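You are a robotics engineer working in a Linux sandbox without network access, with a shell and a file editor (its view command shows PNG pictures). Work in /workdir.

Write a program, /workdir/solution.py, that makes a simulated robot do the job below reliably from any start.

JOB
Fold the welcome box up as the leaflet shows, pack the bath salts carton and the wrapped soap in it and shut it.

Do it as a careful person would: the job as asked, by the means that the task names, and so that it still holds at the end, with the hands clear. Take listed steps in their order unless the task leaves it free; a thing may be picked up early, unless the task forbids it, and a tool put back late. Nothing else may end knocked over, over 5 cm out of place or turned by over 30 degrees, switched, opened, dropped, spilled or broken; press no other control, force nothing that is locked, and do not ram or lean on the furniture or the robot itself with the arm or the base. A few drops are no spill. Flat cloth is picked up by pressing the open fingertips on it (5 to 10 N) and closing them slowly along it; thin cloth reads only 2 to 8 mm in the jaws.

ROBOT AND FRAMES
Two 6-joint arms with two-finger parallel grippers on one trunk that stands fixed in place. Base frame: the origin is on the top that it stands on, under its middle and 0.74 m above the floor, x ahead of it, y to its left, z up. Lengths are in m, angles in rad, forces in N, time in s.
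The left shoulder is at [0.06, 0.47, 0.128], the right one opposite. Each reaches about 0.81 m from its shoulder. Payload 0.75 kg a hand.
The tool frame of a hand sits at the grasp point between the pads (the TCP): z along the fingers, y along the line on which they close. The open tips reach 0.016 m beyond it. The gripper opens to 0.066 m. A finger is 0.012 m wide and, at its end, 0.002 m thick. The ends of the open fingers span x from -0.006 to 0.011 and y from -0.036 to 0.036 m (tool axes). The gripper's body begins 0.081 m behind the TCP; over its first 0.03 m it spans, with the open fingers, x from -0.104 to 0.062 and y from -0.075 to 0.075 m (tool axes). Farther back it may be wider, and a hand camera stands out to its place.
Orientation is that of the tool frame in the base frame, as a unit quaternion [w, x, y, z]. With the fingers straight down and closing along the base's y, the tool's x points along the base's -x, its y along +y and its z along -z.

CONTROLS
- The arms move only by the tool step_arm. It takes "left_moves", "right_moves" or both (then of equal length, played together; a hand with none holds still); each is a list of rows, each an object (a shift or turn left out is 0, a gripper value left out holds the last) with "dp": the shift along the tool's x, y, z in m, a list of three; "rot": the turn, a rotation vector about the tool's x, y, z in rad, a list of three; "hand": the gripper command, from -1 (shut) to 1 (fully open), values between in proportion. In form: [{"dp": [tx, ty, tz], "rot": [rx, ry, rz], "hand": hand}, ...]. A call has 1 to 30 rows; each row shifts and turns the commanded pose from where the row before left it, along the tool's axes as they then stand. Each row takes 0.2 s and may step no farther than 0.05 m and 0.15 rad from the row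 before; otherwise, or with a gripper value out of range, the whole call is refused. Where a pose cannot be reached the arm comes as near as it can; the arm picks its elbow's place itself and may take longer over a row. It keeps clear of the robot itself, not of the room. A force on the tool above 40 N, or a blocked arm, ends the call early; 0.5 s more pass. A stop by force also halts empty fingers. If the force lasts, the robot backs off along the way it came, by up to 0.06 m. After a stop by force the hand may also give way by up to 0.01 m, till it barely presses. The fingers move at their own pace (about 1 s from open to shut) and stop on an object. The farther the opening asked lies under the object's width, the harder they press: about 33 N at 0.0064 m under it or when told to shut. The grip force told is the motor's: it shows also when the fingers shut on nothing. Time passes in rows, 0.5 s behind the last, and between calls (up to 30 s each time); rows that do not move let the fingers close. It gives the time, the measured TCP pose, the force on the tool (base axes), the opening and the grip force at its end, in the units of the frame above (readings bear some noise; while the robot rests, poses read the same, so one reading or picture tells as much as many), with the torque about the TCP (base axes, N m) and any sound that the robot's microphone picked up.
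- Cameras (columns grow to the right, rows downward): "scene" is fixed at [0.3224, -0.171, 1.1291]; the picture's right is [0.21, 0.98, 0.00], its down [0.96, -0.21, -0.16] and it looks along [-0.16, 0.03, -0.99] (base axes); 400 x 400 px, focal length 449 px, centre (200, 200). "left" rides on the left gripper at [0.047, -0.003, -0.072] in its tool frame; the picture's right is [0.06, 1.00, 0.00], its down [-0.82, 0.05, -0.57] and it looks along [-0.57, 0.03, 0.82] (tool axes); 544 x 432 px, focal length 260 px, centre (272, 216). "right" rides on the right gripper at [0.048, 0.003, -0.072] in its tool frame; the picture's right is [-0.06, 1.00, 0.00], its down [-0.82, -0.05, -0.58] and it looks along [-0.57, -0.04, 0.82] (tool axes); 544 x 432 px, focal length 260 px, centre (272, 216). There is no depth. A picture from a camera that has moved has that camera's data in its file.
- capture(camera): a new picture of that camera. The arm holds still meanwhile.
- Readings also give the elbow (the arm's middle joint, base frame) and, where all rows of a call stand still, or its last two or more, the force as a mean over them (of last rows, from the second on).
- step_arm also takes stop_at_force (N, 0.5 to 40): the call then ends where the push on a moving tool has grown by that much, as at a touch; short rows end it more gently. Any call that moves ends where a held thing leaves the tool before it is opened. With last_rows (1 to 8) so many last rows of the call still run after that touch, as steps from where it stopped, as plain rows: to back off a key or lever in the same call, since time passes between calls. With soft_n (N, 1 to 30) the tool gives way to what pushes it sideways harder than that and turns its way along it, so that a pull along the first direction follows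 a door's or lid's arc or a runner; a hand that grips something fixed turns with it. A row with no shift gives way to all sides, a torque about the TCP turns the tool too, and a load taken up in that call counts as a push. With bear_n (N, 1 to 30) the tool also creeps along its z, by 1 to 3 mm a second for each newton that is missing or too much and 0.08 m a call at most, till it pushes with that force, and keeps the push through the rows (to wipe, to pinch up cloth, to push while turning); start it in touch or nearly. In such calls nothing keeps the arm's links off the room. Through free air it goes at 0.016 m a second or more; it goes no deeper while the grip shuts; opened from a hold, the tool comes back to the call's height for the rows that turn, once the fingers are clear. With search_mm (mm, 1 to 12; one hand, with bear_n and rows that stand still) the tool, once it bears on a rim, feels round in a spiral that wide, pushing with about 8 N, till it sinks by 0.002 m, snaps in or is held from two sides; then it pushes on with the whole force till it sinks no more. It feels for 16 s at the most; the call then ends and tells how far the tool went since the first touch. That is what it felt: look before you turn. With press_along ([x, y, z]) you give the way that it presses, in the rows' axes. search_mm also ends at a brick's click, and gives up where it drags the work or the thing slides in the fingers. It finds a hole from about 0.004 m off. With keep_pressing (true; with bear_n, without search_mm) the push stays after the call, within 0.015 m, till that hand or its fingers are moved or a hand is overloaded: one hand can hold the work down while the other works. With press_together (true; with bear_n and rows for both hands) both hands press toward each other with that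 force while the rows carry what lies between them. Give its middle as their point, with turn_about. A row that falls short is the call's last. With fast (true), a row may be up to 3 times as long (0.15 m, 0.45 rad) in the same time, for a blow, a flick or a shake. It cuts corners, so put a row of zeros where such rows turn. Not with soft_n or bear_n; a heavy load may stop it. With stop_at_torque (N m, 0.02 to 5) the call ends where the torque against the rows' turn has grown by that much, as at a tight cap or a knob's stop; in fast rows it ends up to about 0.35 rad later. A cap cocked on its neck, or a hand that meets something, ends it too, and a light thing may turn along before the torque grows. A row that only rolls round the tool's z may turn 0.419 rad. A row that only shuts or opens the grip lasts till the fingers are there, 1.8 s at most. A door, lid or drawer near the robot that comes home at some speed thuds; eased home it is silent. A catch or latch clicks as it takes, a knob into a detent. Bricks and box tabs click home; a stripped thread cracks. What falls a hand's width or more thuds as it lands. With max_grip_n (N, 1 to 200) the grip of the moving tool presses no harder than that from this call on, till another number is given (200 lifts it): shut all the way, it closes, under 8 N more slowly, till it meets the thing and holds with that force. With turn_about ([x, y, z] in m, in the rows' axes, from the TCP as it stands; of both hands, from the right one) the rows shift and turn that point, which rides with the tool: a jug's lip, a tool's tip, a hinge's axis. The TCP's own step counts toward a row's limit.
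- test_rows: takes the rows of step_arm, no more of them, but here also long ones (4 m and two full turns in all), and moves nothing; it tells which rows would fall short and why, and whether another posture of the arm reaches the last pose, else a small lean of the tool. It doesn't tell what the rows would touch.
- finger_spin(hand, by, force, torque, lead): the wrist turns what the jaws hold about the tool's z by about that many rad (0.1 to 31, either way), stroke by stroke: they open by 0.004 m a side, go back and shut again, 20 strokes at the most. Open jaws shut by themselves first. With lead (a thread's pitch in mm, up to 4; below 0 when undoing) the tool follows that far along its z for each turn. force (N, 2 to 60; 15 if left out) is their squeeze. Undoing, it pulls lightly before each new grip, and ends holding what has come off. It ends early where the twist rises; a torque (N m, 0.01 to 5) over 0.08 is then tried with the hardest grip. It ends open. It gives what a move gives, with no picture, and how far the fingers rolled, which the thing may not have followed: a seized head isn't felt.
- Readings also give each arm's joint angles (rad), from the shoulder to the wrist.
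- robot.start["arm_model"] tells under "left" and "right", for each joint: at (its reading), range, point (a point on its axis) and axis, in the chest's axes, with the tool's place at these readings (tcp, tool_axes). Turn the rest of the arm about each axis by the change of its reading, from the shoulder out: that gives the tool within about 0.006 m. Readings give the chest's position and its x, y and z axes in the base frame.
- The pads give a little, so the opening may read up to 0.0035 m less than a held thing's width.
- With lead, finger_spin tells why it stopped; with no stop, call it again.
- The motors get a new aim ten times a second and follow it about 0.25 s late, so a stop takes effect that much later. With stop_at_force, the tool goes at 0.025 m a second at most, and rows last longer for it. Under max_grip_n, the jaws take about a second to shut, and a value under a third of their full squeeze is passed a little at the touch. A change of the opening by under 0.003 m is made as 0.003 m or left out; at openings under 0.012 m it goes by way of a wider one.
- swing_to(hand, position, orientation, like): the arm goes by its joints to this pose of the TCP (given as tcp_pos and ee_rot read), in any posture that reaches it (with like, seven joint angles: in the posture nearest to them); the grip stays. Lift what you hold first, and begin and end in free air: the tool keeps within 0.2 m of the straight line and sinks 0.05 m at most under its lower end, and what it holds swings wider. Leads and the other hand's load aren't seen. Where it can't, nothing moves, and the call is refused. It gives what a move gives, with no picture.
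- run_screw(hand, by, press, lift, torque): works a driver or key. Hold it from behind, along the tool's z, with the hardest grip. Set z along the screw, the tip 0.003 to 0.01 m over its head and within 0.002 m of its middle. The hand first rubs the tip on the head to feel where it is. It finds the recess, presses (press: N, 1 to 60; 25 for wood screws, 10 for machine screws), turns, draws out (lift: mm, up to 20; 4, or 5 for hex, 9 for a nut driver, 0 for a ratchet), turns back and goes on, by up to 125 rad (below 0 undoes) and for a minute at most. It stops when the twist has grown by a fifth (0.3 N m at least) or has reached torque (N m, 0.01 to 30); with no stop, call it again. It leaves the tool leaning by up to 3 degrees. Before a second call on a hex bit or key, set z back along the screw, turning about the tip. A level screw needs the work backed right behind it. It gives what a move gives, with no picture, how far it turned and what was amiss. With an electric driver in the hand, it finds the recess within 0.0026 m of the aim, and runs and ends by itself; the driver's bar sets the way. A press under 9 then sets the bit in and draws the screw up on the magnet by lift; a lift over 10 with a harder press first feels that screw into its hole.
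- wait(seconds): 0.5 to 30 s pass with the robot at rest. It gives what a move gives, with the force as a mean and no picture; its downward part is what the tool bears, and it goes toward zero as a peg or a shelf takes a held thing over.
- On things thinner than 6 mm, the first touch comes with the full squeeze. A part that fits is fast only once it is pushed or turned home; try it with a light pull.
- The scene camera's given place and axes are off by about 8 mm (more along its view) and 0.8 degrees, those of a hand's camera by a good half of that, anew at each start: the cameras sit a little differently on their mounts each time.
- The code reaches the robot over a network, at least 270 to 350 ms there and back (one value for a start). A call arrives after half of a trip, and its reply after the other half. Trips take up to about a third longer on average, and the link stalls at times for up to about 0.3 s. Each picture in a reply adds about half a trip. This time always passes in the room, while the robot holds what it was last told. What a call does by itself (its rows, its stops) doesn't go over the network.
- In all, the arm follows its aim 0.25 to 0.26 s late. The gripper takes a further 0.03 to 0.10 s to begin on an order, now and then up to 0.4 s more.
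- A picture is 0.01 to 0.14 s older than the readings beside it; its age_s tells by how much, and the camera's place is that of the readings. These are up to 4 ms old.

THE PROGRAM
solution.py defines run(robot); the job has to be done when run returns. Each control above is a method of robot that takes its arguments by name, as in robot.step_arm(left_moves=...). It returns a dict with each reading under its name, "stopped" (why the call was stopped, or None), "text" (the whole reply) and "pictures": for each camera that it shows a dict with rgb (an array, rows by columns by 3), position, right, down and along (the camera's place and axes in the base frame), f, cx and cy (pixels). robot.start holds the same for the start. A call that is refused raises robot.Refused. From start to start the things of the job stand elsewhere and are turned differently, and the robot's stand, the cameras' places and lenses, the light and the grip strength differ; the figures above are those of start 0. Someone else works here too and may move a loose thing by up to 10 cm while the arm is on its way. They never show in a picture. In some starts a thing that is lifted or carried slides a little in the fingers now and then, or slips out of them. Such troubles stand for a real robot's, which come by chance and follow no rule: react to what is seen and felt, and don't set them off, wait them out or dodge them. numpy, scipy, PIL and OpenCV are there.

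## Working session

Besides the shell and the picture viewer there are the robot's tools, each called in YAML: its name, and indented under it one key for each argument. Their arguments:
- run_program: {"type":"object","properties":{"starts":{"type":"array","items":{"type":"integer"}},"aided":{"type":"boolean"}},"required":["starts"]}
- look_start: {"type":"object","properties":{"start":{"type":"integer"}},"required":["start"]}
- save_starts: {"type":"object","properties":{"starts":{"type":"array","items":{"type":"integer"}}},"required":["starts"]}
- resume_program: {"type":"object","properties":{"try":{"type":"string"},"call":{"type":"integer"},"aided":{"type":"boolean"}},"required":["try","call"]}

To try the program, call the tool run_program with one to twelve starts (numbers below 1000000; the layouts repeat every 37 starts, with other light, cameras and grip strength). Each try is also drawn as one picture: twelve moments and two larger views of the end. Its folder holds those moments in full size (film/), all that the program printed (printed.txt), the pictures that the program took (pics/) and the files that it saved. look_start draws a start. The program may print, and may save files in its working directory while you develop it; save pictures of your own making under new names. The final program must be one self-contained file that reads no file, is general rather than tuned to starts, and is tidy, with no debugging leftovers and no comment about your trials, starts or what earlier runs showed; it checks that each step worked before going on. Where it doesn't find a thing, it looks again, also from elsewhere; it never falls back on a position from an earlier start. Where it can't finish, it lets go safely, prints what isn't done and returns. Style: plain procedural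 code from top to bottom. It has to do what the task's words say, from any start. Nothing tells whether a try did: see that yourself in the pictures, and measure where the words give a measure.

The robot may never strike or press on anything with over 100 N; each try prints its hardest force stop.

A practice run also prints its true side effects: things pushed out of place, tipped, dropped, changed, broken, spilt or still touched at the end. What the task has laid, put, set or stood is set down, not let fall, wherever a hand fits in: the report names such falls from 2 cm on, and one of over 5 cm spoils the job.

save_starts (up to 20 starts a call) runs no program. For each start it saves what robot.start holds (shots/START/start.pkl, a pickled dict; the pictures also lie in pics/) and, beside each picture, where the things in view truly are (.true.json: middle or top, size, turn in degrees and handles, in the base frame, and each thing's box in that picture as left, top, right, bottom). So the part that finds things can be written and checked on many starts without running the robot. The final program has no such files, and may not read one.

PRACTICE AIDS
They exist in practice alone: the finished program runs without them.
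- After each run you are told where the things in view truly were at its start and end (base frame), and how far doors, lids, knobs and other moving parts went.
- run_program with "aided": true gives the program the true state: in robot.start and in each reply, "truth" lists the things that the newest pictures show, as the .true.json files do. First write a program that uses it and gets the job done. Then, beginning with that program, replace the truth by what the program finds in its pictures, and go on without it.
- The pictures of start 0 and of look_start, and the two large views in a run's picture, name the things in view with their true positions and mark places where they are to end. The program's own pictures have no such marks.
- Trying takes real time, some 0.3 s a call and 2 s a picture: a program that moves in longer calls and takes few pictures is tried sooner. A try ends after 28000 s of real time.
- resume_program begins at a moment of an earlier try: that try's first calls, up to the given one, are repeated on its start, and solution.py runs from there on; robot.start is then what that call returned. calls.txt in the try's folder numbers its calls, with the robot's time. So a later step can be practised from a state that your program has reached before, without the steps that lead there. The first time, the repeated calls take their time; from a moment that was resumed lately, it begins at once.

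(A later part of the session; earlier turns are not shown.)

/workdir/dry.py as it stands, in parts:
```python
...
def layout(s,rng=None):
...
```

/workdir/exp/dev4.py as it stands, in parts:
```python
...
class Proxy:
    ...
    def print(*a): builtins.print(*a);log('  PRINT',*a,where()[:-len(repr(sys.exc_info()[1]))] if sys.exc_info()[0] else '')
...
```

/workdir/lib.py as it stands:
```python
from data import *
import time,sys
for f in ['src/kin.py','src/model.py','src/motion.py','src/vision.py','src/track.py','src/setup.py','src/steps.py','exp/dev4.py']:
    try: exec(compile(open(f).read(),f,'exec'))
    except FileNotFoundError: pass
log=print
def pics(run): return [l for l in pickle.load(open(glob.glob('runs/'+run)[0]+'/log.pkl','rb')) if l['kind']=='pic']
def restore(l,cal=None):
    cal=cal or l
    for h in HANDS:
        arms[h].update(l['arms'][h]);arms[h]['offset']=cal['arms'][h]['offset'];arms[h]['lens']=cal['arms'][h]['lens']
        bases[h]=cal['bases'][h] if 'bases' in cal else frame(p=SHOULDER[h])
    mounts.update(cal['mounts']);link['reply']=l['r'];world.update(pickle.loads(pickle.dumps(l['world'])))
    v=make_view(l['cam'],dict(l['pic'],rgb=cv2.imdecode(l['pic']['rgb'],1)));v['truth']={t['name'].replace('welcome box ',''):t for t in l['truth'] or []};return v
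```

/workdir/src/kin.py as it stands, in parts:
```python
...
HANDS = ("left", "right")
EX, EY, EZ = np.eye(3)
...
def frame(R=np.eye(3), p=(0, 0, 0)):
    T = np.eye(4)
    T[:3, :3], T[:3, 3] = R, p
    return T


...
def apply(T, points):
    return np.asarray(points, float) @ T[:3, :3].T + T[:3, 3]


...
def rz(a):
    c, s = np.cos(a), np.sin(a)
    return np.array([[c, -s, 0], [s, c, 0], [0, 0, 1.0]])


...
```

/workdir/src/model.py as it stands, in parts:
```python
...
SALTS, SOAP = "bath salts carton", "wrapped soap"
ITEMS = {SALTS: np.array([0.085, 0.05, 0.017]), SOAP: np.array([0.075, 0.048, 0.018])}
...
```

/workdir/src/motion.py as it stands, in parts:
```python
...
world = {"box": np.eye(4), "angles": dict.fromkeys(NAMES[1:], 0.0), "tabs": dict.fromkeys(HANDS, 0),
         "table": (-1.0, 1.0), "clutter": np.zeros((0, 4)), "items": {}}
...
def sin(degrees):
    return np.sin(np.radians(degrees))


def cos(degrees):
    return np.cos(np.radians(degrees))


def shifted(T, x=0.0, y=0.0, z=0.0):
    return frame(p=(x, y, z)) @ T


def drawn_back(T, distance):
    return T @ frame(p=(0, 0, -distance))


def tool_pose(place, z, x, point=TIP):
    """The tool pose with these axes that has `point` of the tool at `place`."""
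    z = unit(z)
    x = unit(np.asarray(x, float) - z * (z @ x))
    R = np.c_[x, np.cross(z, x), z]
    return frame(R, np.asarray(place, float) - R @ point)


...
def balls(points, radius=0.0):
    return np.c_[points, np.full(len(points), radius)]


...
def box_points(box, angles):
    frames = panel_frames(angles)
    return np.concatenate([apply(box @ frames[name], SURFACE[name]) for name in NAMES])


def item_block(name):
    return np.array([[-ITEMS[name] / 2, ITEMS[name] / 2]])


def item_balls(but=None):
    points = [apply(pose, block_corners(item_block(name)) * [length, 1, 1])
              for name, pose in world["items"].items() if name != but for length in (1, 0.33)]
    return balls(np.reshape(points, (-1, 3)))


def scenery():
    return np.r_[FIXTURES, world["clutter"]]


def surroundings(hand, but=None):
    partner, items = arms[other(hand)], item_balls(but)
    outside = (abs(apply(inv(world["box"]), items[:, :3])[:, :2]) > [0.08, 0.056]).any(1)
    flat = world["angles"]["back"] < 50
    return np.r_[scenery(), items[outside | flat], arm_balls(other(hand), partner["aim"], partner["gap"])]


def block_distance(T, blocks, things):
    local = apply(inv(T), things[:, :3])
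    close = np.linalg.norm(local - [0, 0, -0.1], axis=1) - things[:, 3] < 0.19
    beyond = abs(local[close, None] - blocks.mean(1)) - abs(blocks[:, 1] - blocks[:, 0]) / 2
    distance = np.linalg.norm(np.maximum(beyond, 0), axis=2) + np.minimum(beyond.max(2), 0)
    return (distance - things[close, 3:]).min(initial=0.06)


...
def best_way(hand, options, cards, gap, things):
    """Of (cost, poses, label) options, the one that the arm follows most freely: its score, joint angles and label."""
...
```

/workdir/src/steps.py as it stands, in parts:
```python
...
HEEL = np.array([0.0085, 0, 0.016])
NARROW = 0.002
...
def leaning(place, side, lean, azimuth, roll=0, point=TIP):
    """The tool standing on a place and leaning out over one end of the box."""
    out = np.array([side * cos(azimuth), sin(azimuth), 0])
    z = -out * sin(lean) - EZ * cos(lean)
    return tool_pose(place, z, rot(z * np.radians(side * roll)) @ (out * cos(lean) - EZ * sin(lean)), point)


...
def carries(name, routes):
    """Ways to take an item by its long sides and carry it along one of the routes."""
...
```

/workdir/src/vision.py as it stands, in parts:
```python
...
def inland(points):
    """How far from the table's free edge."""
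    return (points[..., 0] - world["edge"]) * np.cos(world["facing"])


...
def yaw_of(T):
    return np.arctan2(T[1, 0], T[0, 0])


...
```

View /workdir/runs/092_start314/film.png

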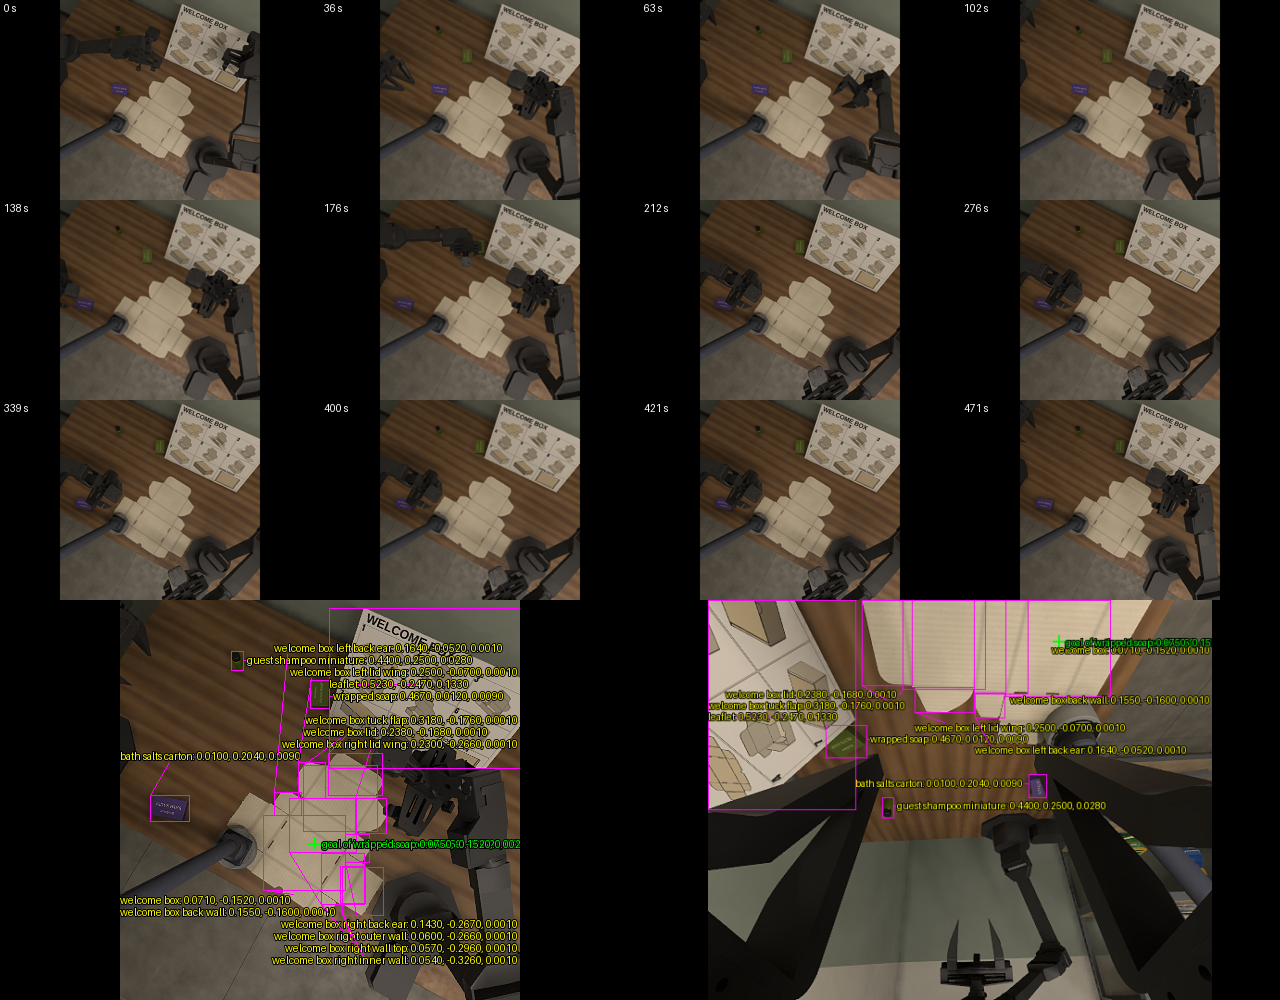

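```bash
cd /workdir && cat pm.py off2.py; python3 pm.py runs/092_start314 3 111 118 119 141 142 143; sed -n 112,142p runs/092_start314/calls.txt | cut -c1-140
```

```text
import sys,glob
from PIL import Image,ImageDraw
d=glob.glob('runs/'+sys.argv[1])[0];cols=int(sys.argv[2]);ids=sys.argv[3:]
W=Image.new('RGB',(544*cols,432*((len(ids)+cols-1)//cols)))
for i,n in enumerate(ids):
    p=glob.glob(d+'/pics/%03d_*.png'%int(n))[0];im=Image.open(p).convert('RGB');ImageDraw.Draw(im).text((4,4),p.split('/')[-1],fill=(255,255,0));W.paste(im,(544*(i%cols),432*(i//cols)))
W.save('v/a.png')
# offline state from an unaided run's saved pictures
exec(open('lib.py').read())
import os
from PIL import Image
def load_pic(p):
    j=json.load(open(p[:-4]+'.json'));j={k:(np.array(v) if isinstance(v,list) else v) for k,v in j.items()};j['rgb']=np.array(Image.open(p).convert('RGB'));return j
def pose_hand(h,pic):
    T=camera_pose(pic)@inv(arms[h]['lens']);q=unchain(shifted(T,*-SHOULDER[h]),arms[h].get('hint',REST[h]));x,y,z,w=Rotation.from_matrix(T[:3,:3]).as_quat()
    link['reply'].update({h+'_tcp_pos':T[:3,3],h+'_ee_rot':[w,x,y,z],h+'_joint angles':np.insert(q*JOINT_SIGNS[h],2,0),h+'_finger_gap':FULL_GAP});arms[h]['aim']=q+arms[h]['offset']
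def views_at(d,*ns):
    ps=[glob.glob(d+'/pics/%03d_*.png'%n)[0] for n in ns];cs=[p.split('_')[-1][:-4] for p in ps];P=[load_pic(p) for p in ps]
    for c,p in zip(cs,P):
        if c in HANDS: pose_hand(c,p)
    return [make_view(c,p) for c,p in zip(cs,P)]
def setup(run):
    global take_view,travel
    d=glob.glob('runs/'+run)[0];f='v/'+os.path.basename(d)+'.pkl';link['reply']={}
    if not os.path.exists(f):
        s=start(int(d.split('start')[1]))
        for h in HANDS: arms[h]['lens']=inv(shifted(read_pose(s,h),*SHOULDER[h]))@camera_pose(s['pictures'][h]);pose_hand(h,s['pictures'][h])
        ns=iter(sorted(int(os.path.basename(p).split('_')[0]) for p in glob.glob(d+'/pics/*.png'))[3:])
        _tv,_tr=take_view,travel
        def take_view(c):
            v=views_at(d,next(ns))[0];assert v['camera']==c;return v
        def travel(h,q,gap=0): arms[h]['hint']=q;arms[h]['aim']=q
        survey(views_at(d,next(ns),next(ns),next(ns)));take_view,travel=_tv,_tr
        pickle.dump(dict(snapshot(),wood=wood_tones,r=link['reply']),open(f,'wb'))
    S=pickle.load(open(f,'rb'));world.update(S['world']);mounts.update(S['mounts']);bases.update(S['bases']);wood_tones.update(S['wood']);link['reply']=S['r']
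    for h in HANDS: arms[h].update(S['arms'][h]);arms[h].pop('hint',None)
    map_room();return d
if __name__=='__main__':
    setup(sys.argv[1]);print(flat_pose(world['box']),{k:flat_pose(v) for k,v in world['items'].items()})
def at_rest(h):
    q=REST[h]-arms[h]['offset'];T=shifted(chain(q),*SHOULDER[h])@arms[h]['lens'];pose_hand(h,{'position':T[:3,3],'right':T[:3,0],'down':T[:3,1],'along':T[:3,2]})
112 185.1 s step_arm
113 186.7 s swing_to
114 188.3 s swing_to
115 190.6 s swing_to
116 192.8 s swing_to
117 193.1 s capture
118 193.7 s capture
119 194.2 s capture
120 197.9 s swing_to
121 200.2 s swing_to
122 202.4 s swing_to
123 202.8 s capture
124 203.3 s capture
125 203.9 s capture
126 206.5 s swing_to
127 208.8 s swing_to
128 211.0 s swing_to
129 211.3 s capture
130 211.9 s capture
131 212.4 s capture
132 216.2 s swing_to
133 218.5 s swing_to
134 220.7 s swing_to
135 227.1 s swing_to
136 229.4 s swing_to
137 231.6 s swing_to
138 231.9 s capture
139 232.5 s capture
140 233.0 s capture
141 237.7 s swing_to
142 239.9 s swing_toTraceback (most recent call last):
  File "/workdir/pm.py", line 3, in <module>
    d=glob.glob('runs/'+sys.argv[1])[0];cols=int(sys.argv[2]);ids=sys.argv[3:]
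      ~~~~~~~~~~~~~~~~~~~~~~~~~~~~~~^^^
IndexError: list index out of range
```

View /workdir/v/a.png

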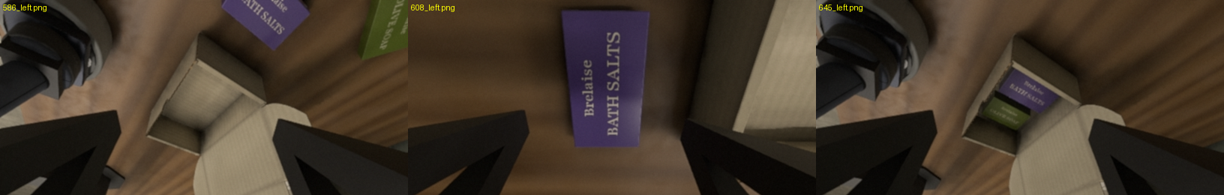

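save_starts:
  starts: [314,316]

```text
shots/314: start.pkl, pics/000_scene.true.json, pics/000_right.true.json, pics/000_left.true.json
shots/316: start.pkl, pics/000_scene.true.json, pics/000_right.true.json, pics/000_left.true.json
```

```bash
cd /workdir && python3 pm.py 092_start314 3 111 118 119 141 142 143; cat lib.py; cat d3.py; cat dry.py | head -80
```

```text
from data import *
import time,sys
for f in ['src/kin.py','src/model.py','src/motion.py','src/vision.py','src/track.py','src/setup.py','src/steps.py','exp/dev4.py']:
    try: exec(compile(open(f).read(),f,'exec'))
    except FileNotFoundError: pass
log=print
def pics(run): return [l for l in pickle.load(open(glob.glob('runs/'+run)[0]+'/log.pkl','rb')) if l['kind']=='pic']
def restore(l,cal=None):
    cal=cal or l
    for h in HANDS:
        arms[h].update(l['arms'][h]);arms[h]['offset']=cal['arms'][h]['offset'];arms[h]['lens']=cal['arms'][h]['lens']
        bases[h]=cal['bases'][h] if 'bases' in cal else frame(p=SHOULDER[h])
    mounts.update(cal['mounts']);link['reply']=l['r'];world.update(pickle.loads(pickle.dumps(l['world'])))
    v=make_view(l['cam'],dict(l['pic'],rgb=cv2.imdecode(l['pic']['rgb'],1)));v['truth']={t['name'].replace('welcome box ',''):t for t in l['truth'] or []};return v
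__name__='x';exec(open('dry.py').read())
def at_step(run,k):
    S=[l for l in pickle.load(open(glob.glob('runs/'+run+'*')[0]+'/log.pkl','rb')) if l['kind']=='step'][k]
    layout(0);world.clear();world.update(S['world']);map_room()
    for h in HANDS: arms[h].update(offset=S['arms'][h]['offset'],aim=S['arms'][h]['aim'],sent=chain(S['arms'][h]['aim']))
    link['reply']=link['robot'].reply();return Counter(S['tries'])
exec(sys.argv[1])
exec(open('lib.py').read())
import traceback
class Refused(Exception): pass
class Fake:
    Refused=Refused
    def __init__(s): s.t=0
    def reply(s):
        r={'stopped':None,'text':''}
        for h in HANDS:
            q=arms[h]['aim'];T=forward(h,q);x,y,z,w=Rotation.from_matrix(T[:3,:3]).as_quat()
            m=min((q-JOINT_RANGE[:,0]).min(),(JOINT_RANGE[:,1]-q).min())
            if m<0: OUT.append('LIMIT%s'%h[0])
            r.update({h+'_tcp_pos':T[:3,3],h+'_ee_rot':[w,x,y,z],h+'_joint angles':np.insert(q*JOINT_SIGNS[h],2,0),h+'_contact_force':-arms[h]['push'],h+'_finger_gap':0.006 if arms[h]['gap']==0.0025 else max(arms[h]['gap'],0.0015),h+'_grasp_force':15})
        return r
    def step_arm(s,**k):
        s.t+=0.9+0.2*len(list(k.values())[0]);r=s.reply()
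        if any(arms[h]['gap']==0.0045 for h in HANDS): r['text']='click'
        return r
    def swing_to(s,**k): s.t+=2.5;return s.reply()
    def wait(s,seconds): s.t+=seconds;return s.reply()
def layout(s,rng=None):
    T=truth(s);b=T['welcome box'];A=b['yaw']<0
    for h in HANDS: arms[h].update({'aim':REST[h].copy(),'sent':chain(REST[h]),'gap':FULL_GAP,'at work':False,'push':np.zeros(3)});arms[h].pop('holds',None)
    world.clear();world.update(angles=dict.fromkeys(NAMES[1:],0.),tabs=dict.fromkeys(HANDS,0),items={},box=on_table(*b['centre'][:2],np.radians(b['yaw'])),facing=0. if A else np.pi)
    world['edge']=EDGE[s];world['table']=sorted([world['edge'],world['edge']+2*np.cos(world['facing'])])
    l=T.get('leaflet',{'centre':[-0.18,0.1],'yaw':90});L=on_table(*l['centre'][:2],np.radians(l['yaw']+90))@frame(p=(-0.094,0,0))
    face = leaflet_points(np.linspace(-1, 1, 21), np.linspace(0, 1, 12));back = leaflet_points((-1, 1), np.linspace(0, 2, 12)) * [1, 1, 0]
    sh=[t for k,t in T.items() if 'sham' in k];c=sh[0]['centre'] if sh else ((0.42,0.28) if A else (-0.12,-0.33))
    world['clutter']=np.r_[balls(apply(L,np.r_[face,back]),0.008),[(*c[:2],0.008,0.022),(*c[:2],0.043,0.022)]]
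    for n in ITEMS: world['items'][n]=frame(rz(np.radians(T[n]['yaw'])),[*T[n]['centre'][:2],ITEMS[n][2]/2])
    map_room();link['robot']=Fake();link['reply']=link['robot'].reply()
try: EDGE=pickle.load(open('edges.pkl','rb'))
except FileNotFoundError:
    EDGE={}
    for s in range(37):
        st=start(s);link['reply']=st;wood_tones.clear()
        for h in HANDS: take_up_pose(h)
        try: EDGE[s]=find_table_edge([make_view('scene',st['pictures']['scene'])],0. if truth(s)['welcome box']['yaw']<0 else np.pi)
        except Trouble: EDGE[s]=None
    pickle.dump(EDGE,open('edges.pkl','wb'));print(EDGE)
OUT=[]
take_view=lambda c:None;agreement=lambda *a:1;fit_box=lambda *a:None;find_block=lambda v,c,s,near,*a:(near,1);share=lambda *a:np.zeros(1);note_item=lambda *a:True
_ap=approach
def approach(hand,options,states,gap,*a,**k):
    e=plan(hand,options,states,gap,*a,**k)[0]
    if e<-0.2: OUT.append('%s%.2f'%(hand[0],e))
    if e==-np.inf: D['fail']=(hand,options,states,gap,snapshot())
    return _ap(hand,options,states,gap,*a,**k)
def why(hand,options,states,gap,box=None,things=None):
    box=world['box'] if box is None else box;things=surroundings(hand) if things is None else things;R=[]
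    for i,(cost,poses,lab) in enumerate(options):
        for Q,room in joint_paths(hand,box@np.array(poses)):
            if room<-0.3: continue
            far=np.array([[9,9,9.]]);c=np.array([(clearance(hand,q,gap,things,far,True),clearance(hand,q,gap,balls(far),box_points(box@states[min(k,len(states)-1)][0],states[min(k,len(states)-1)][1]),True)) for k,q in enumerate(Q)])
            R.append((min(room/0.2,c.min()/0.015),'opt %d room %.2f things %.0f@%d card %.0f@%d'%(i,room,c[:,0].min()*1e3,c[:,0].argmin(),c[:,1].min()*1e3,c[:,1].argmin()),Q.min(0).round(1),Q.max(0).round(1)))
    for r in sorted(R,key=lambda r:-r[0])[:4]: print('   ',*r[1:])
SN={'raise_front':'RF','fold_back':'FB','carry':'C','square_front':'SF','fold_front_ear':'fe','fold_back_ear':'be','fold_side':'S','pack':'P','fold_wing':'w','fold_tuck':'T','squeeze_wing':'q','shut_lid':'L'}
def go(s,stop=None,verbose=False,prep=None):
    layout(s);OUT.clear();tries=Counter();t=time.time()
    if prep: prep()
    try:
        while step:=next_step(tries):
            name,folds,action,*a=step;tries[name]+=1;n=SN.get(action.__name__,action.__name__)
            if n==stop: break
            OUT.append(n);B=world['box'];I=dict(world['items'])
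            if tries[name]>7: raise Trouble('loop')
            action(*a)
            for h in HANDS: let_go(h)
            if B is not world['box']: OUT[-1]+='(%.0f,%.0f,%.0f)'%(*world['box'][:2,3]*100,np.degrees(yaw_of(world['box'])))
            for k in I:
                if I[k] is not world['items'][k] and n!='P': OUT[-1]+='[%s %.0f,%.0f]'%(k[0],*world['items'][k][:2,3]*100)
            look(folds)
    except Trouble as e:
        OUT.append('FAIL '+' '.join(f.name for f in traceback.extract_tb(sys.exc_info()[2])[1:])+': '+str(e))
        if verbose and 'fail' in D: why(*D.pop('fail')[:4])
    print(s,' '.join(OUT),'| %.0fs cpu %.0f'%(link['robot'].t,time.time()-t),flush=True)
if __name__=='__main__':
    for s in sys.argv[2:]: go(int(s),sys.argv[1],True)
```

View /workdir/v/a.png

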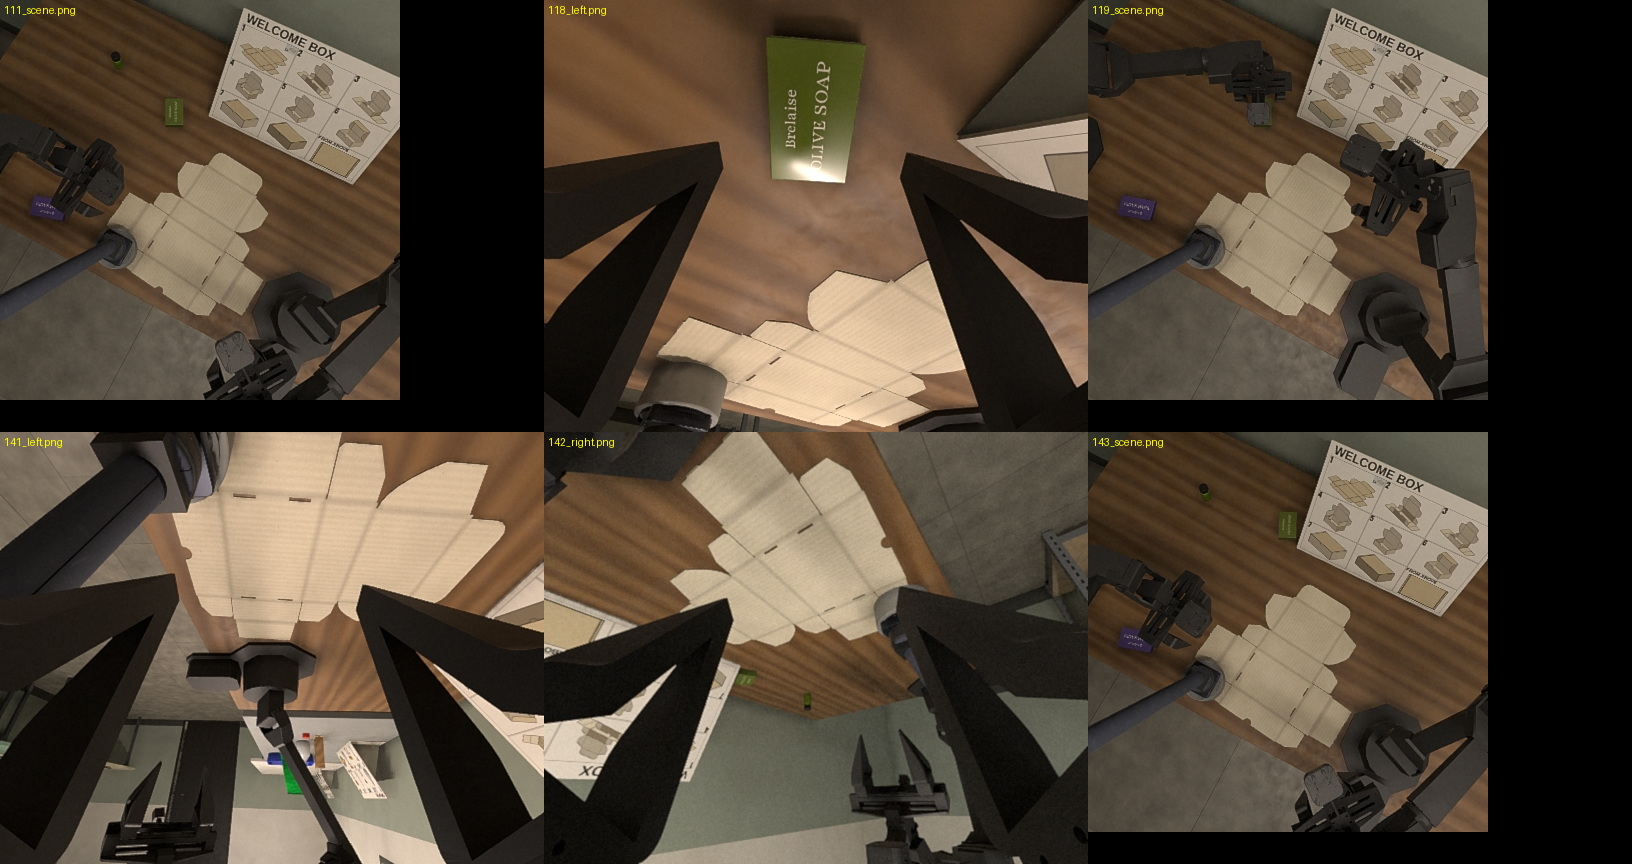

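```bash
cd /workdir && cat > dp.py <<'E'
# pick-only feasibility of items displaced from their start places
import sys
A=sys.argv[1:];__name__='x';exec(open('dry.py').read())
def pickable(name):
    start=world['items'][name];card=box_points(world['box'],world['angles'])
    options=carries(name,[(0,[start,shifted(start,z=0.032),start])])
    return max(best_way(h,options,[card],ITEMS[name][1],surroundings(h,name))[0] for h in HANDS)
def cases(s):
    for name in ITEMS:
        for a,d in product(range(0,360,30),(0.06,0.095)):
            layout(s);P=shifted(world['items'][name],d*cos(a),d*sin(a))
            things=np.r_[scenery(),item_balls(name),balls(box_points(world['box'],world['angles']))]
            if block_distance(P,item_block(name),things)<0.002 or inland(P[:3,3])<0.04: continue
            world['items'][name]=P;yield name,a,d
if A[0]!='lib':
  for s in map(int,A):
    n=0;bad=[]
    for name,a,d in cases(s):
        n+=1
        if pickable(name)==-np.inf: bad.append('%s:%d:%d(%.0f,%.0f,%.0f)'%(name[0],a,d*1000,*world['items'][name][:2,3]*100,np.degrees(yaw_of(world['items'][name]))))
    print(s,n,len(bad),' '.join(bad),flush=True)
E
export OMP_NUM_THREADS=1 OPENBLAS_NUM_THREADS=1; nproc; time (seq 0 36 | xargs -n 5 -P 2 python3 dp.py > v/dp.txt 2>&1); sort -n v/dp.txt | cut -c1-260; awk '{n+=$2;b+=$3}END{print n,b}' v/dp.txt
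```

```text
1
0 23 1 w:240:60(-0,-35,-167)
1 32 1 w:90:95(41,19,-36)
2 40 1 w:0:95(46,8,6)
3 46 0 
4 34 0 
5 43 0 
6 43 0 
7 37 0 
8 42 0 
9 18 0 
10 21 0 
11 47 1 w:330:95(43,3,5)
12 33 1 b:300:60(15,-37,-32)
13 25 0 
14 24 0 
15 37 0 
16 27 0 
17 37 0 
18 36 2 w:0:95(48,5,29) w:330:60(44,2,29)
19 38 0 
20 37 1 b:150:95(5,33,-4)
21 47 1 w:30:95(41,20,-42)
22 35 0 
23 33 0 
24 20 0 
25 43 0 
26 47 0 
27 33 2 w:330:60(50,4,-167) w:330:95(53,3,-167)
28 44 0 
29 42 0 
30 42 1 w:330:60(37,5,-20)
31 41 0 
32 42 0 
33 43 0 
34 37 0 
35 41 1 b:120:60(40,21,-42)
36 37 2 b:0:95(44,3,-178) w:30:95(39,22,-46)
1347 15
real	1m48.364s
user	2m51.020s
sys	0m25.068s
```

```bash
cd /workdir && cat > dp2.py <<'E'
import sys,re
sys.argv=['x','lib'];exec(open('dp.py').read())
BAD=[(int(l.split()[0]),m) for l in open('v/dp.txt') for m in re.findall(r'(\w):(\d+):(\d+)\(',l)]
def setcase(s,m):
    layout(s);name=SOAP if m[0]=='w' else SALTS;a,d=int(m[1]),int(m[2])/1000;world['items'][name]=shifted(world['items'][name],d*cos(a),d*sin(a));return name
BAD.append((18,('w','337','87')))
def test(name,grasps):
    start=world['items'][name];card=box_points(world['box'],world['angles']);poses=np.array([shifted(start,z=0.07),start,shifted(start,z=0.032)])
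    return max(best_way(h,[(0,poses@g,None) for g in grasps],[card],ITEMS[name][1],surroundings(h,name))[0] for h in HANDS)
def G(leans,yaws=(0,),ends=(0.006,)):
    return [frame(rz(np.radians(y)))@tool_pose([-e*np.sign(l),0,-0.0035+0.006*abs(sin(l))],[sin(l),0,-cos(l)],f*EX) for l in leans for f in (1,-1) for y in yaws for e in ends]
def drag(name):
    start=world['items'][name];card=box_points(world['box'],world['angles'])
    O=[(0,[drawn_back(T,0.05),T],None) for az,l,r in product(range(0,360,30),(25,39),(0,90)) for T in [leaning(apply(start,EZ*ITEMS[name][2]/2),1,l,az,r,HEEL)]]
    return max(best_way(h,O,[card],NARROW,surroundings(h,name))[0] for h in HANDS)
if len(A)==1:
  for s,m in BAD:
    n=setcase(s,m);print(s,m,'lean %.2f  lean+end %.2f  yaw %.2f drag %.2f'%(test(n,G((-30,30,-42,42))),test(n,G((-20,20,-30,30,-42,42),ends=(0.02,))),test(n,G((0,-20,20,-35,35),(-18,18),(0.012,))),drag(n)),flush=True)
E
export OMP_NUM_THREADS=1 OPENBLAS_NUM_THREADS=1; time python3 dp2.py
```

```text
0 ('w', '240', '60') lean -inf  lean+end -inf  yaw 0.27 drag 0.98
1 ('w', '90', '95') lean 0.42  lean+end 0.74  yaw 0.98 drag 0.98
2 ('w', '0', '95') lean 0.74  lean+end 0.98  yaw 0.98 drag 0.98
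11 ('w', '330', '95') lean -0.02  lean+end 0.24  yaw 0.52 drag 0.98
12 ('b', '300', '60') lean -inf  lean+end -inf  yaw 0.24 drag 0.99
18 ('w', '0', '95') lean -inf  lean+end -inf  yaw 0.51 drag 0.98
18 ('w', '330', '60') lean -inf  lean+end -inf  yaw 0.37 drag 0.98
20 ('b', '150', '95') lean -inf  lean+end -inf  yaw 0.50 drag 0.96
21 ('w', '30', '95') lean 0.17  lean+end 0.68  yaw 0.98 drag 0.98
27 ('w', '330', '60') lean -inf  lean+end -inf  yaw -inf drag 0.98
27 ('w', '330', '95') lean -inf  lean+end -inf  yaw -inf drag 0.98
30 ('w', '330', '60') lean 0.69  lean+end 0.98  yaw 0.96 drag 0.98
35 ('b', '120', '60') lean -inf  lean+end 0.13  yaw 0.64 drag 0.98
36 ('b', '0', '95') lean 0.26  lean+end 0.60  yaw 0.93 drag 0.98
36 ('w', '30', '95') lean 0.13  lean+end 0.75  yaw 0.98 drag 0.98
18 ('w', '337', '87') lean -inf  lean+end -inf  yaw -inf drag 0.98
real	0m4.592s
user	0m3.932s
sys	0m0.420s
```

```bash
cd /workdir && cat exp/dev4.py exp/k1.py rs.py sm.sh ed.py; ls runs | tail -70 | tr '\n' ' '; df -h . | tail -1
```

```text
# ================= dev harness
import resource,builtins,pickle,time,traceback,sys
np.set_printoptions(precision=3,suppress=True,linewidth=200,legacy='1.25')
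LOG=[];D={'n':0,'truth':{},'pics':0}
def log(*a):
    with open('log.txt','a') as f: builtins.print(D['n'],*a,file=f)
TN={'front':'front wall','back':'back wall','lid':'lid','tuck':'tuck flap'}
for s_,n_ in (('+','right'),('-','left')):
    TN.update({'front ear'+s_:n_+' front ear','back ear'+s_:n_+' back ear','wing'+s_:n_+' lid wing','outer'+s_:n_+' outer wall','rim'+s_:n_+' wall top','inner'+s_:n_+' inner wall'})
def note(r):
    for t in r.get('truth',[]) or []: D['truth'][t['name'].replace('welcome box ','')]=dict(t,n=D['n'])
def snapshot(full=True): return pickle.loads(pickle.dumps({'world':{k:v for k,v in world.items() if k!='room'},'arms':arms,'mounts':mounts,'bases':bases}))
class Proxy:
    def __init__(s,robot): s.r=robot;s.Refused=robot.Refused;s.start=robot.start;note(robot.start)
    def __getattr__(s,name):
        def call(**kw):
            try: r=getattr(s.r,name)(**kw)
            except s.Refused as e: D['n']+=1;log('REFUSED',name,str(e)[:100]);raise
            D['n']+=1
            if name=='capture':
                note(r);cam=kw['camera'];pic=r['pictures'][cam];D['pics']+=1
                LOG.append({'kind':'pic','tag':D.get('tag',''),'n':D['n'],'cam':cam,'pic':dict(pic,rgb=cv2.imencode('.jpg',pic['rgb'],[1,96,cv2.IMWRITE_JPEG_SAMPLING_FACTOR,cv2.IMWRITE_JPEG_SAMPLING_FACTOR_444])[1].ravel()),'truth':r.get('truth'),'r':{k:v for k,v in link['reply'].items() if k not in('pictures','truth')},**snapshot()})
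            else:
                extra=[l for l in r['text'].split('\n') if not l.startswith(('left_','right_','chest','time','left joints','right joints','stops so far'))]
                if extra: log('  !',[e[:90] for e in extra])
                for h in HANDS:
                    if (h+'_moves' in kw or kw.get('hand')==h) and np.linalg.norm(np.array(r[h+'_contact_force'])+arms[h]['push'])>14: log('  FORCE',h,r[h+'_contact_force'])
                LOG.append({'kind':'move','n':D['n'],'name':name,'r':{k:v for k,v in r.items() if k not in('pictures','truth','text')},'aim':{h:arms[h].get('aim') for h in HANDS}})
            return r
        return call
def where(): return ' '.join(f.name for f in traceback.extract_tb(sys.exc_info()[2]))+' '+repr(sys.exc_info()[1])
SH=lambda k:k.replace('front ear','fe').replace('back ear','be').replace('outer','o').replace('inner','i').replace('rim','r').replace('wing','w').replace('front','F').replace('back','B').replace('lid','L').replace('tuck','T')
def true_box():
    b=D['truth'].get('welcome box');return None if b is None else on_table(*b['centre'][:2],np.radians(b['yaw']))
def report(views,worked=()):
    B=true_box();a=world['angles'];s='  look %.2f (%.0f,%.0f,%.0f)'%(agreement(views),*world['box'][:2,3]*1000,np.degrees(yaw_of(world['box'])))
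    if B is not None and 'OFF' in D:
        E=inv(D['OFF']@B)@world['box'];s+=' err(%.0f,%.0f,%.0f)'%(*E[:2,3]*1000,np.degrees(yaw_of(E)))
    for k in NAMES[1:]:
        t=D['truth'].get(TN[k]);fresh=t is not None and t['n']>=D['n']-3
        if k in worked or abs(a[k]-D.get('last',{}).get(k,0))>4 or fresh and abs(t['now']-a[k])>4: s+=' %s=%.0f'%(SH(k),a[k])+('/%.0f'%t['now'] if fresh else '')
    D['last']=dict(a);log(s)
STOP=lambda s,tries:tries[s[0]]>=(12 if "up" in s[0] else 5)
STATE=None
def instrument():
    global look,next_step,print,get_ready
    _look=look;_next=next_step;_ready=get_ready
    def look(worked=(),*a,**k):
        v=_look(worked,*a,**k);report(v,worked);return v
    def next_step(tries):
        LOG.append({'kind':'step','n':D['n'],'tries':dict(tries),'wood':dict(wood_tones),'OFF':D.get('OFF'),**snapshot()})
        s=_next(tries);D['tag']=s[0] if s else 'end';LOG[-1]['tag']=D['tag']
        log('#%d'%(sum(l['kind']=='step' for l in LOG)-1),D['tag'],*[x for x in (s or [])[3:] if isinstance(x,str)],'t=%.0f cpu=%.0f p%d'%(link['reply']['time'],time.process_time(),D['pics']),*(['mem',resource.getrusage(0).ru_maxrss//1000] if not s else []))
        if s and (STOP(s,tries)): raise KeyboardInterrupt
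        return s
    def print(*a): builtins.print(*a);log('  PRINT',*a,where()[:-len(repr(sys.exc_info()[1]))] if sys.exc_info()[0] else '')
    def get_ready():
        _ready();B=true_box()
        if B is not None: D['OFF']=world['box']@inv(B)
        log('ready',flat_pose(world['box']),'edge %.3f'%world['edge'],{k[0]:flat_pose(v) for k,v in world['items'].items()})
def run(robot):
    open('log.txt','w').close();robot=Proxy(robot);instrument()
    try:
        if STATE:
            import base64,zlib
            S=pickle.loads(zlib.decompress(base64.b64decode(STATE)));link.update(robot=robot,reply=robot.start);D['n']=S['n']
            if S['OFF'] is not None: D['OFF']=S['OFF']
            world.update(S['world']);mounts.update(S['mounts']);bases.update(S['bases']);wood_tones.update(S['wood'])
            for h in HANDS: arms[h].update(S['arms'][h])
            map_room()
            act('wait',seconds=0.5)
            main(Counter(S['tries']))
        else:
            raise_arms(robot);get_ready();main(Counter())
    except KeyboardInterrupt: log('stopped')
    except Exception: log(traceback.format_exc()[-700:])
    finally: pickle.dump(LOG,open('log.pkl','wb'))
def main(tries): do_job(tries)

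def true_items():
    return ' '.join('%s(%.0f,%.0f,%.0f,%.0f)'%(n[0],*np.array(D['truth'][n]['centre'])*1e3,D['truth'][n]['yaw']) for n in ITEMS)
def main(tries):
    global STOP
    rng=np.random.default_rng(int(abs(world['box'][0,3])*1e5))
    STOP=lambda s,tries:s[0]=='front wall up'
    for k in range(3):
        low=world['items'].pop(SALTS);a=rng.uniform(0,6.28);r=rng.uniform(0.01,0.055);yaw=rng.uniform(-1.5,1.5)
        goal=low@frame(rz(yaw),(r*np.cos(a),r*np.sin(a),0.021));log('STACK',np.round([r*np.cos(a)*1e3,r*np.sin(a)*1e3,yaw*57]))
        try: put(SOAP,[(0,goal)])
        except Trouble as e: log('setup',e)
        let_go_both();world['items'].pop(SOAP,None);world['items'][SALTS]=low;overview();log('  before',true_items())
        try: do_job(Counter())
        except KeyboardInterrupt: pass
        log('  after',true_items())
# rs.py RUNGLOB step -> exp/state.py ; prints the call to resume at
import sys,pickle,glob,zlib,base64
d=glob.glob('runs/'+sys.argv[1]+'*')[0];L=[l for l in pickle.load(open(d+'/log.pkl','rb')) if l['kind']=='step'];S=L[int(sys.argv[2])]
open('exp/state.py','w').write('\nSTATE=%r\n'%base64.b64encode(zlib.compress(pickle.dumps(S))));print(d,S['tag'],'call',S['n'])
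#!/bin/bash
# sm.sh RUN : one line of steps per start + troubles
for d in runs/$1*; do echo "== ${d:5} $(grep -o '#[0-9]* [a-z +-]* t=' $d/log.txt | sed -E 's/#[0-9]* //;s/ t=//;s/ (left|right)$//;s/front wall up/RF/;s/back wall up/FB/;s/box between the arms/C/;s/front square/FS/;s/front ear/fe/;s/back ear/be/;s/side wall/S/;s/bath salts carton (p|f).*/\1B/;s/wrapped soap (p|f).*/\1W/;s/wing crease/w/;s/wing/q/;s/lid shut/L/' | tr '\n' ' ') $(grep -o 't=[0-9]*' $d/log.txt | tail -1)"; grep -E "PRINT|Error|Trouble|REFUSED|  ! |stopped$" $d/log.txt | grep -vE "held thing left the tool; the c|click, click" | cut -c1-150 | head -${2:-8}; done
def sub(path,a,b):
    s=open(path).read();assert s.count(a)>=1,(path,a);open(path,'w').write(s.replace(a,b,1))
def cut(path,a,b,new):
    s=open(path).read();i=s.index(a);j=s.index(b,i+1) if b else len(s);open(path,'w').write(s[:i]+new+s[j:])
081_start237 082_start225 082_start229 082_start230 082_start235 082_start238 082_start239 082_start241 082_start243 082_start252 082_start255 082_start256 082_start259 083_start260 083_start261 083_start262 083_start264 083_start265 083_start267 083_start269 083_start270 083_start273 083_start277 083_start279 083_start280 084_start262 085_start262 086_start262 087_start262 088_start263 088_start281 088_start282 088_start283 088_start284 088_start285 088_start286 088_start287 088_start288 088_start289 088_start292 088_start293 089_start296 089_start297 089_start298 089_start299 089_start301 089_start302 089_start303 089_start304 089_start305 089_start306 089_start307 089_start308 091_start298 091_start301 091_start303 091_start307 091_start308 092_start309 092_start310 092_start311 092_start312 092_start313 092_start314 092_start315 092_start316 092_start317 092_start327 092_start328 092_start331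 /dev/vda        252G   20G   62G  24% /
```

View /workdir/v/end0.png

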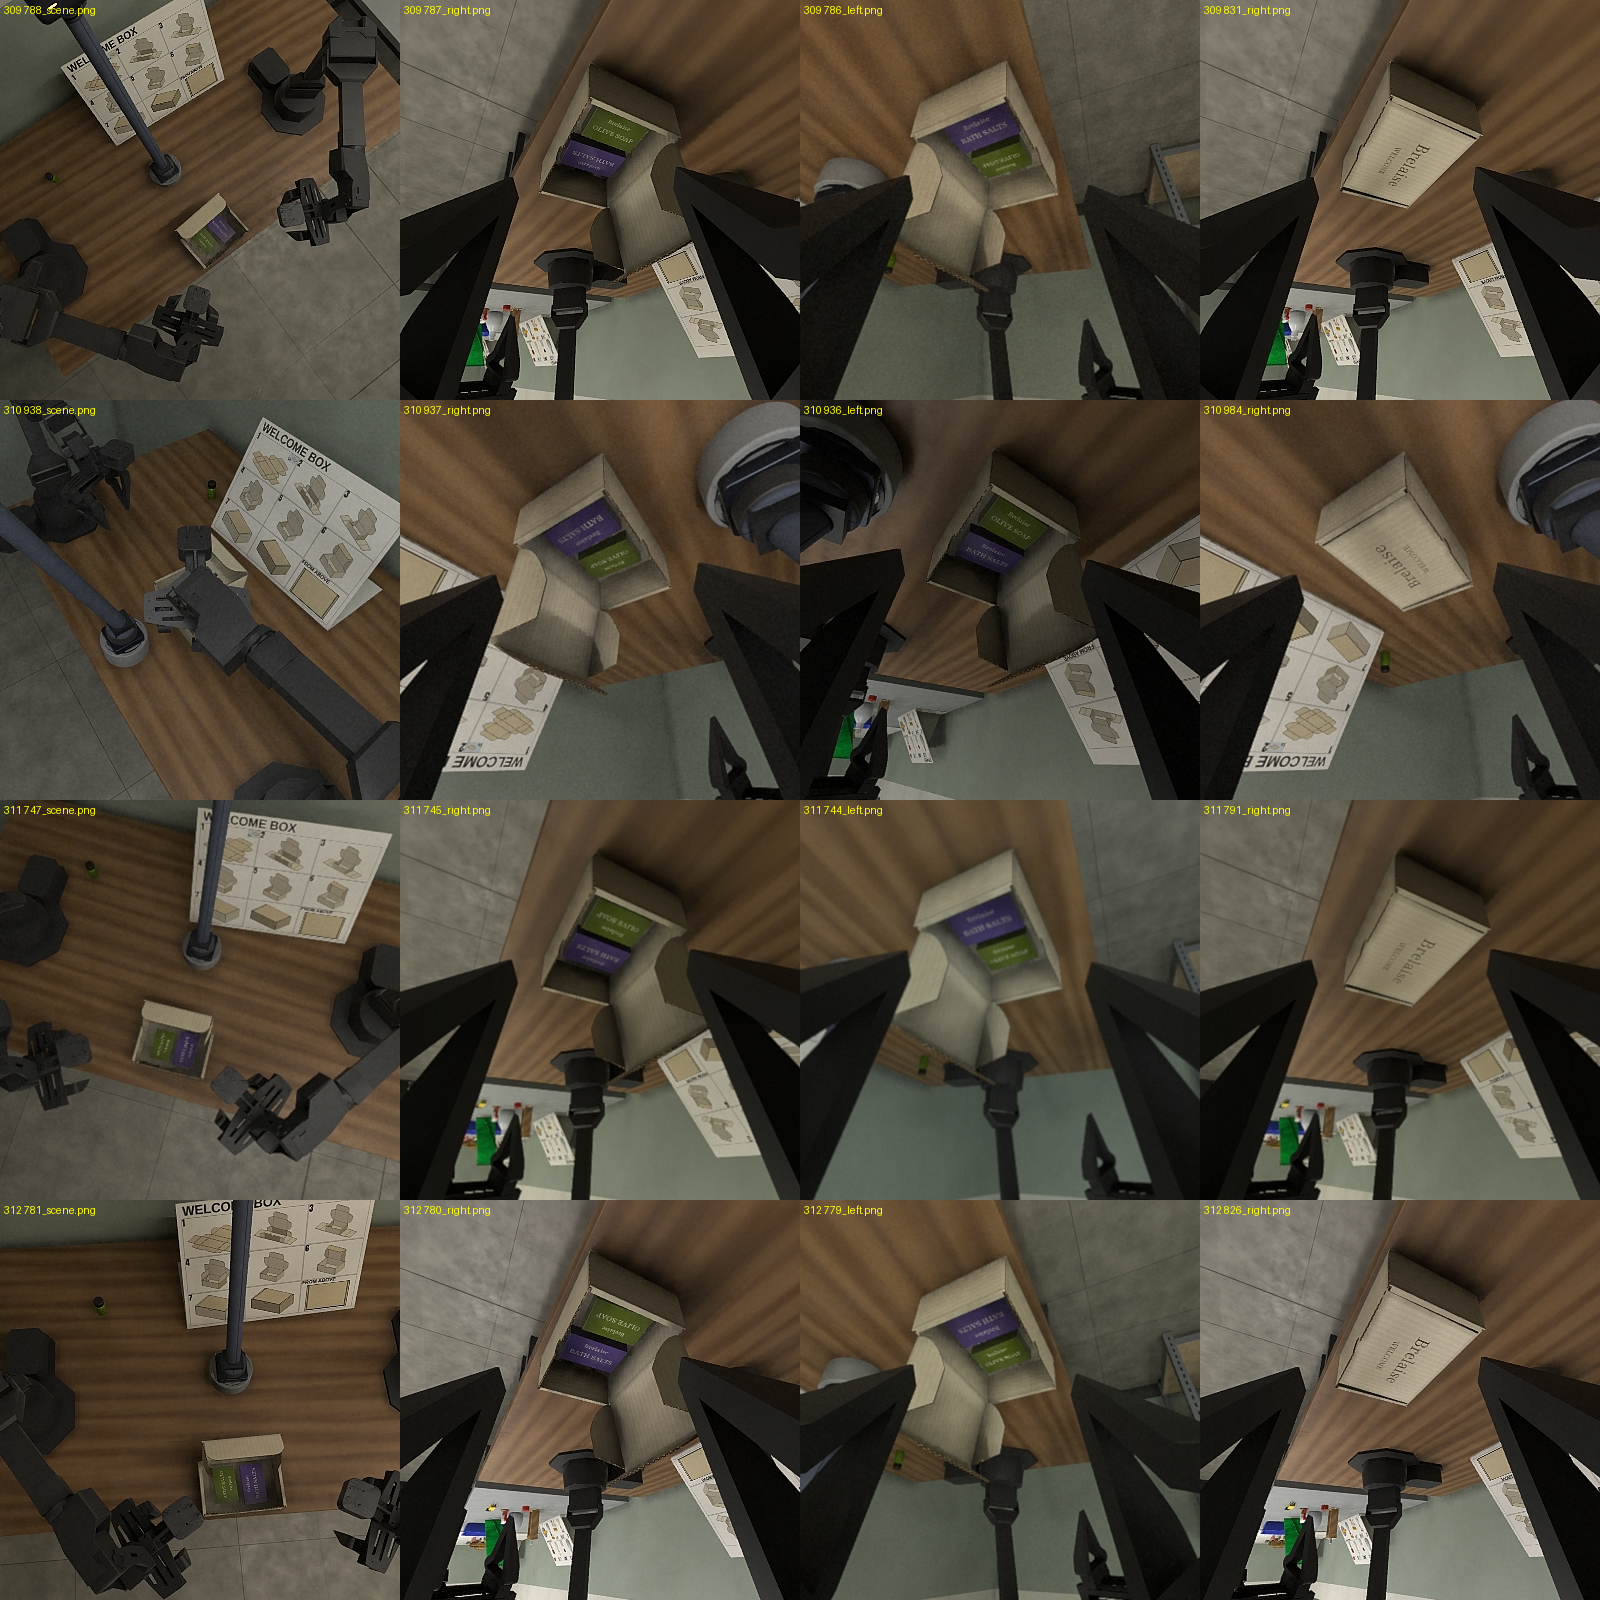

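```bash
cd /workdir && cat endmos.py; python3 -c "
from PIL import Image
for i in range(3): print(Image.open('v/end%d.png'%i).size)"
```

```text
import sys, glob, os, json, numpy as np
from PIL import Image, ImageDraw
run=sys.argv[1]
ds=sorted(glob.glob(f'runs/{run}_start*'))
def crop(p,c=None,r=70):
    im=Image.open(p).convert('RGB'); return im
for part in range(0,len(ds),4):
    W=Image.new('RGB',(400*4,400*4))
    for j,d in enumerate(ds[part:part+4]):
        sc=sorted(glob.glob(d+'/pics/*_scene.png'),key=lambda p:int(os.path.basename(p).split('_')[0]))
        al=sorted(glob.glob(d+'/pics/*.png'),key=lambda p:int(os.path.basename(p).split('_')[0]))
        hands=[p for p in al if 'scene' not in p]
        sel=[sc[-3],hands[-4],hands[-5],hands[-1]]
        for i,p in enumerate(sel):
            im=Image.open(p).convert('RGB')
            if im.size!=(400,400): im=im.crop((72,0,472,400))
            ImageDraw.Draw(im).text((4,4),d.split('start')[1]+' '+os.path.basename(p),fill=(255,255,0))
            W.paste(im,(400*i,400*j))
    W.save(f'v/end{part//4}.png')
(1600, 1600)
(1600, 1600)
(1600, 1600)
```

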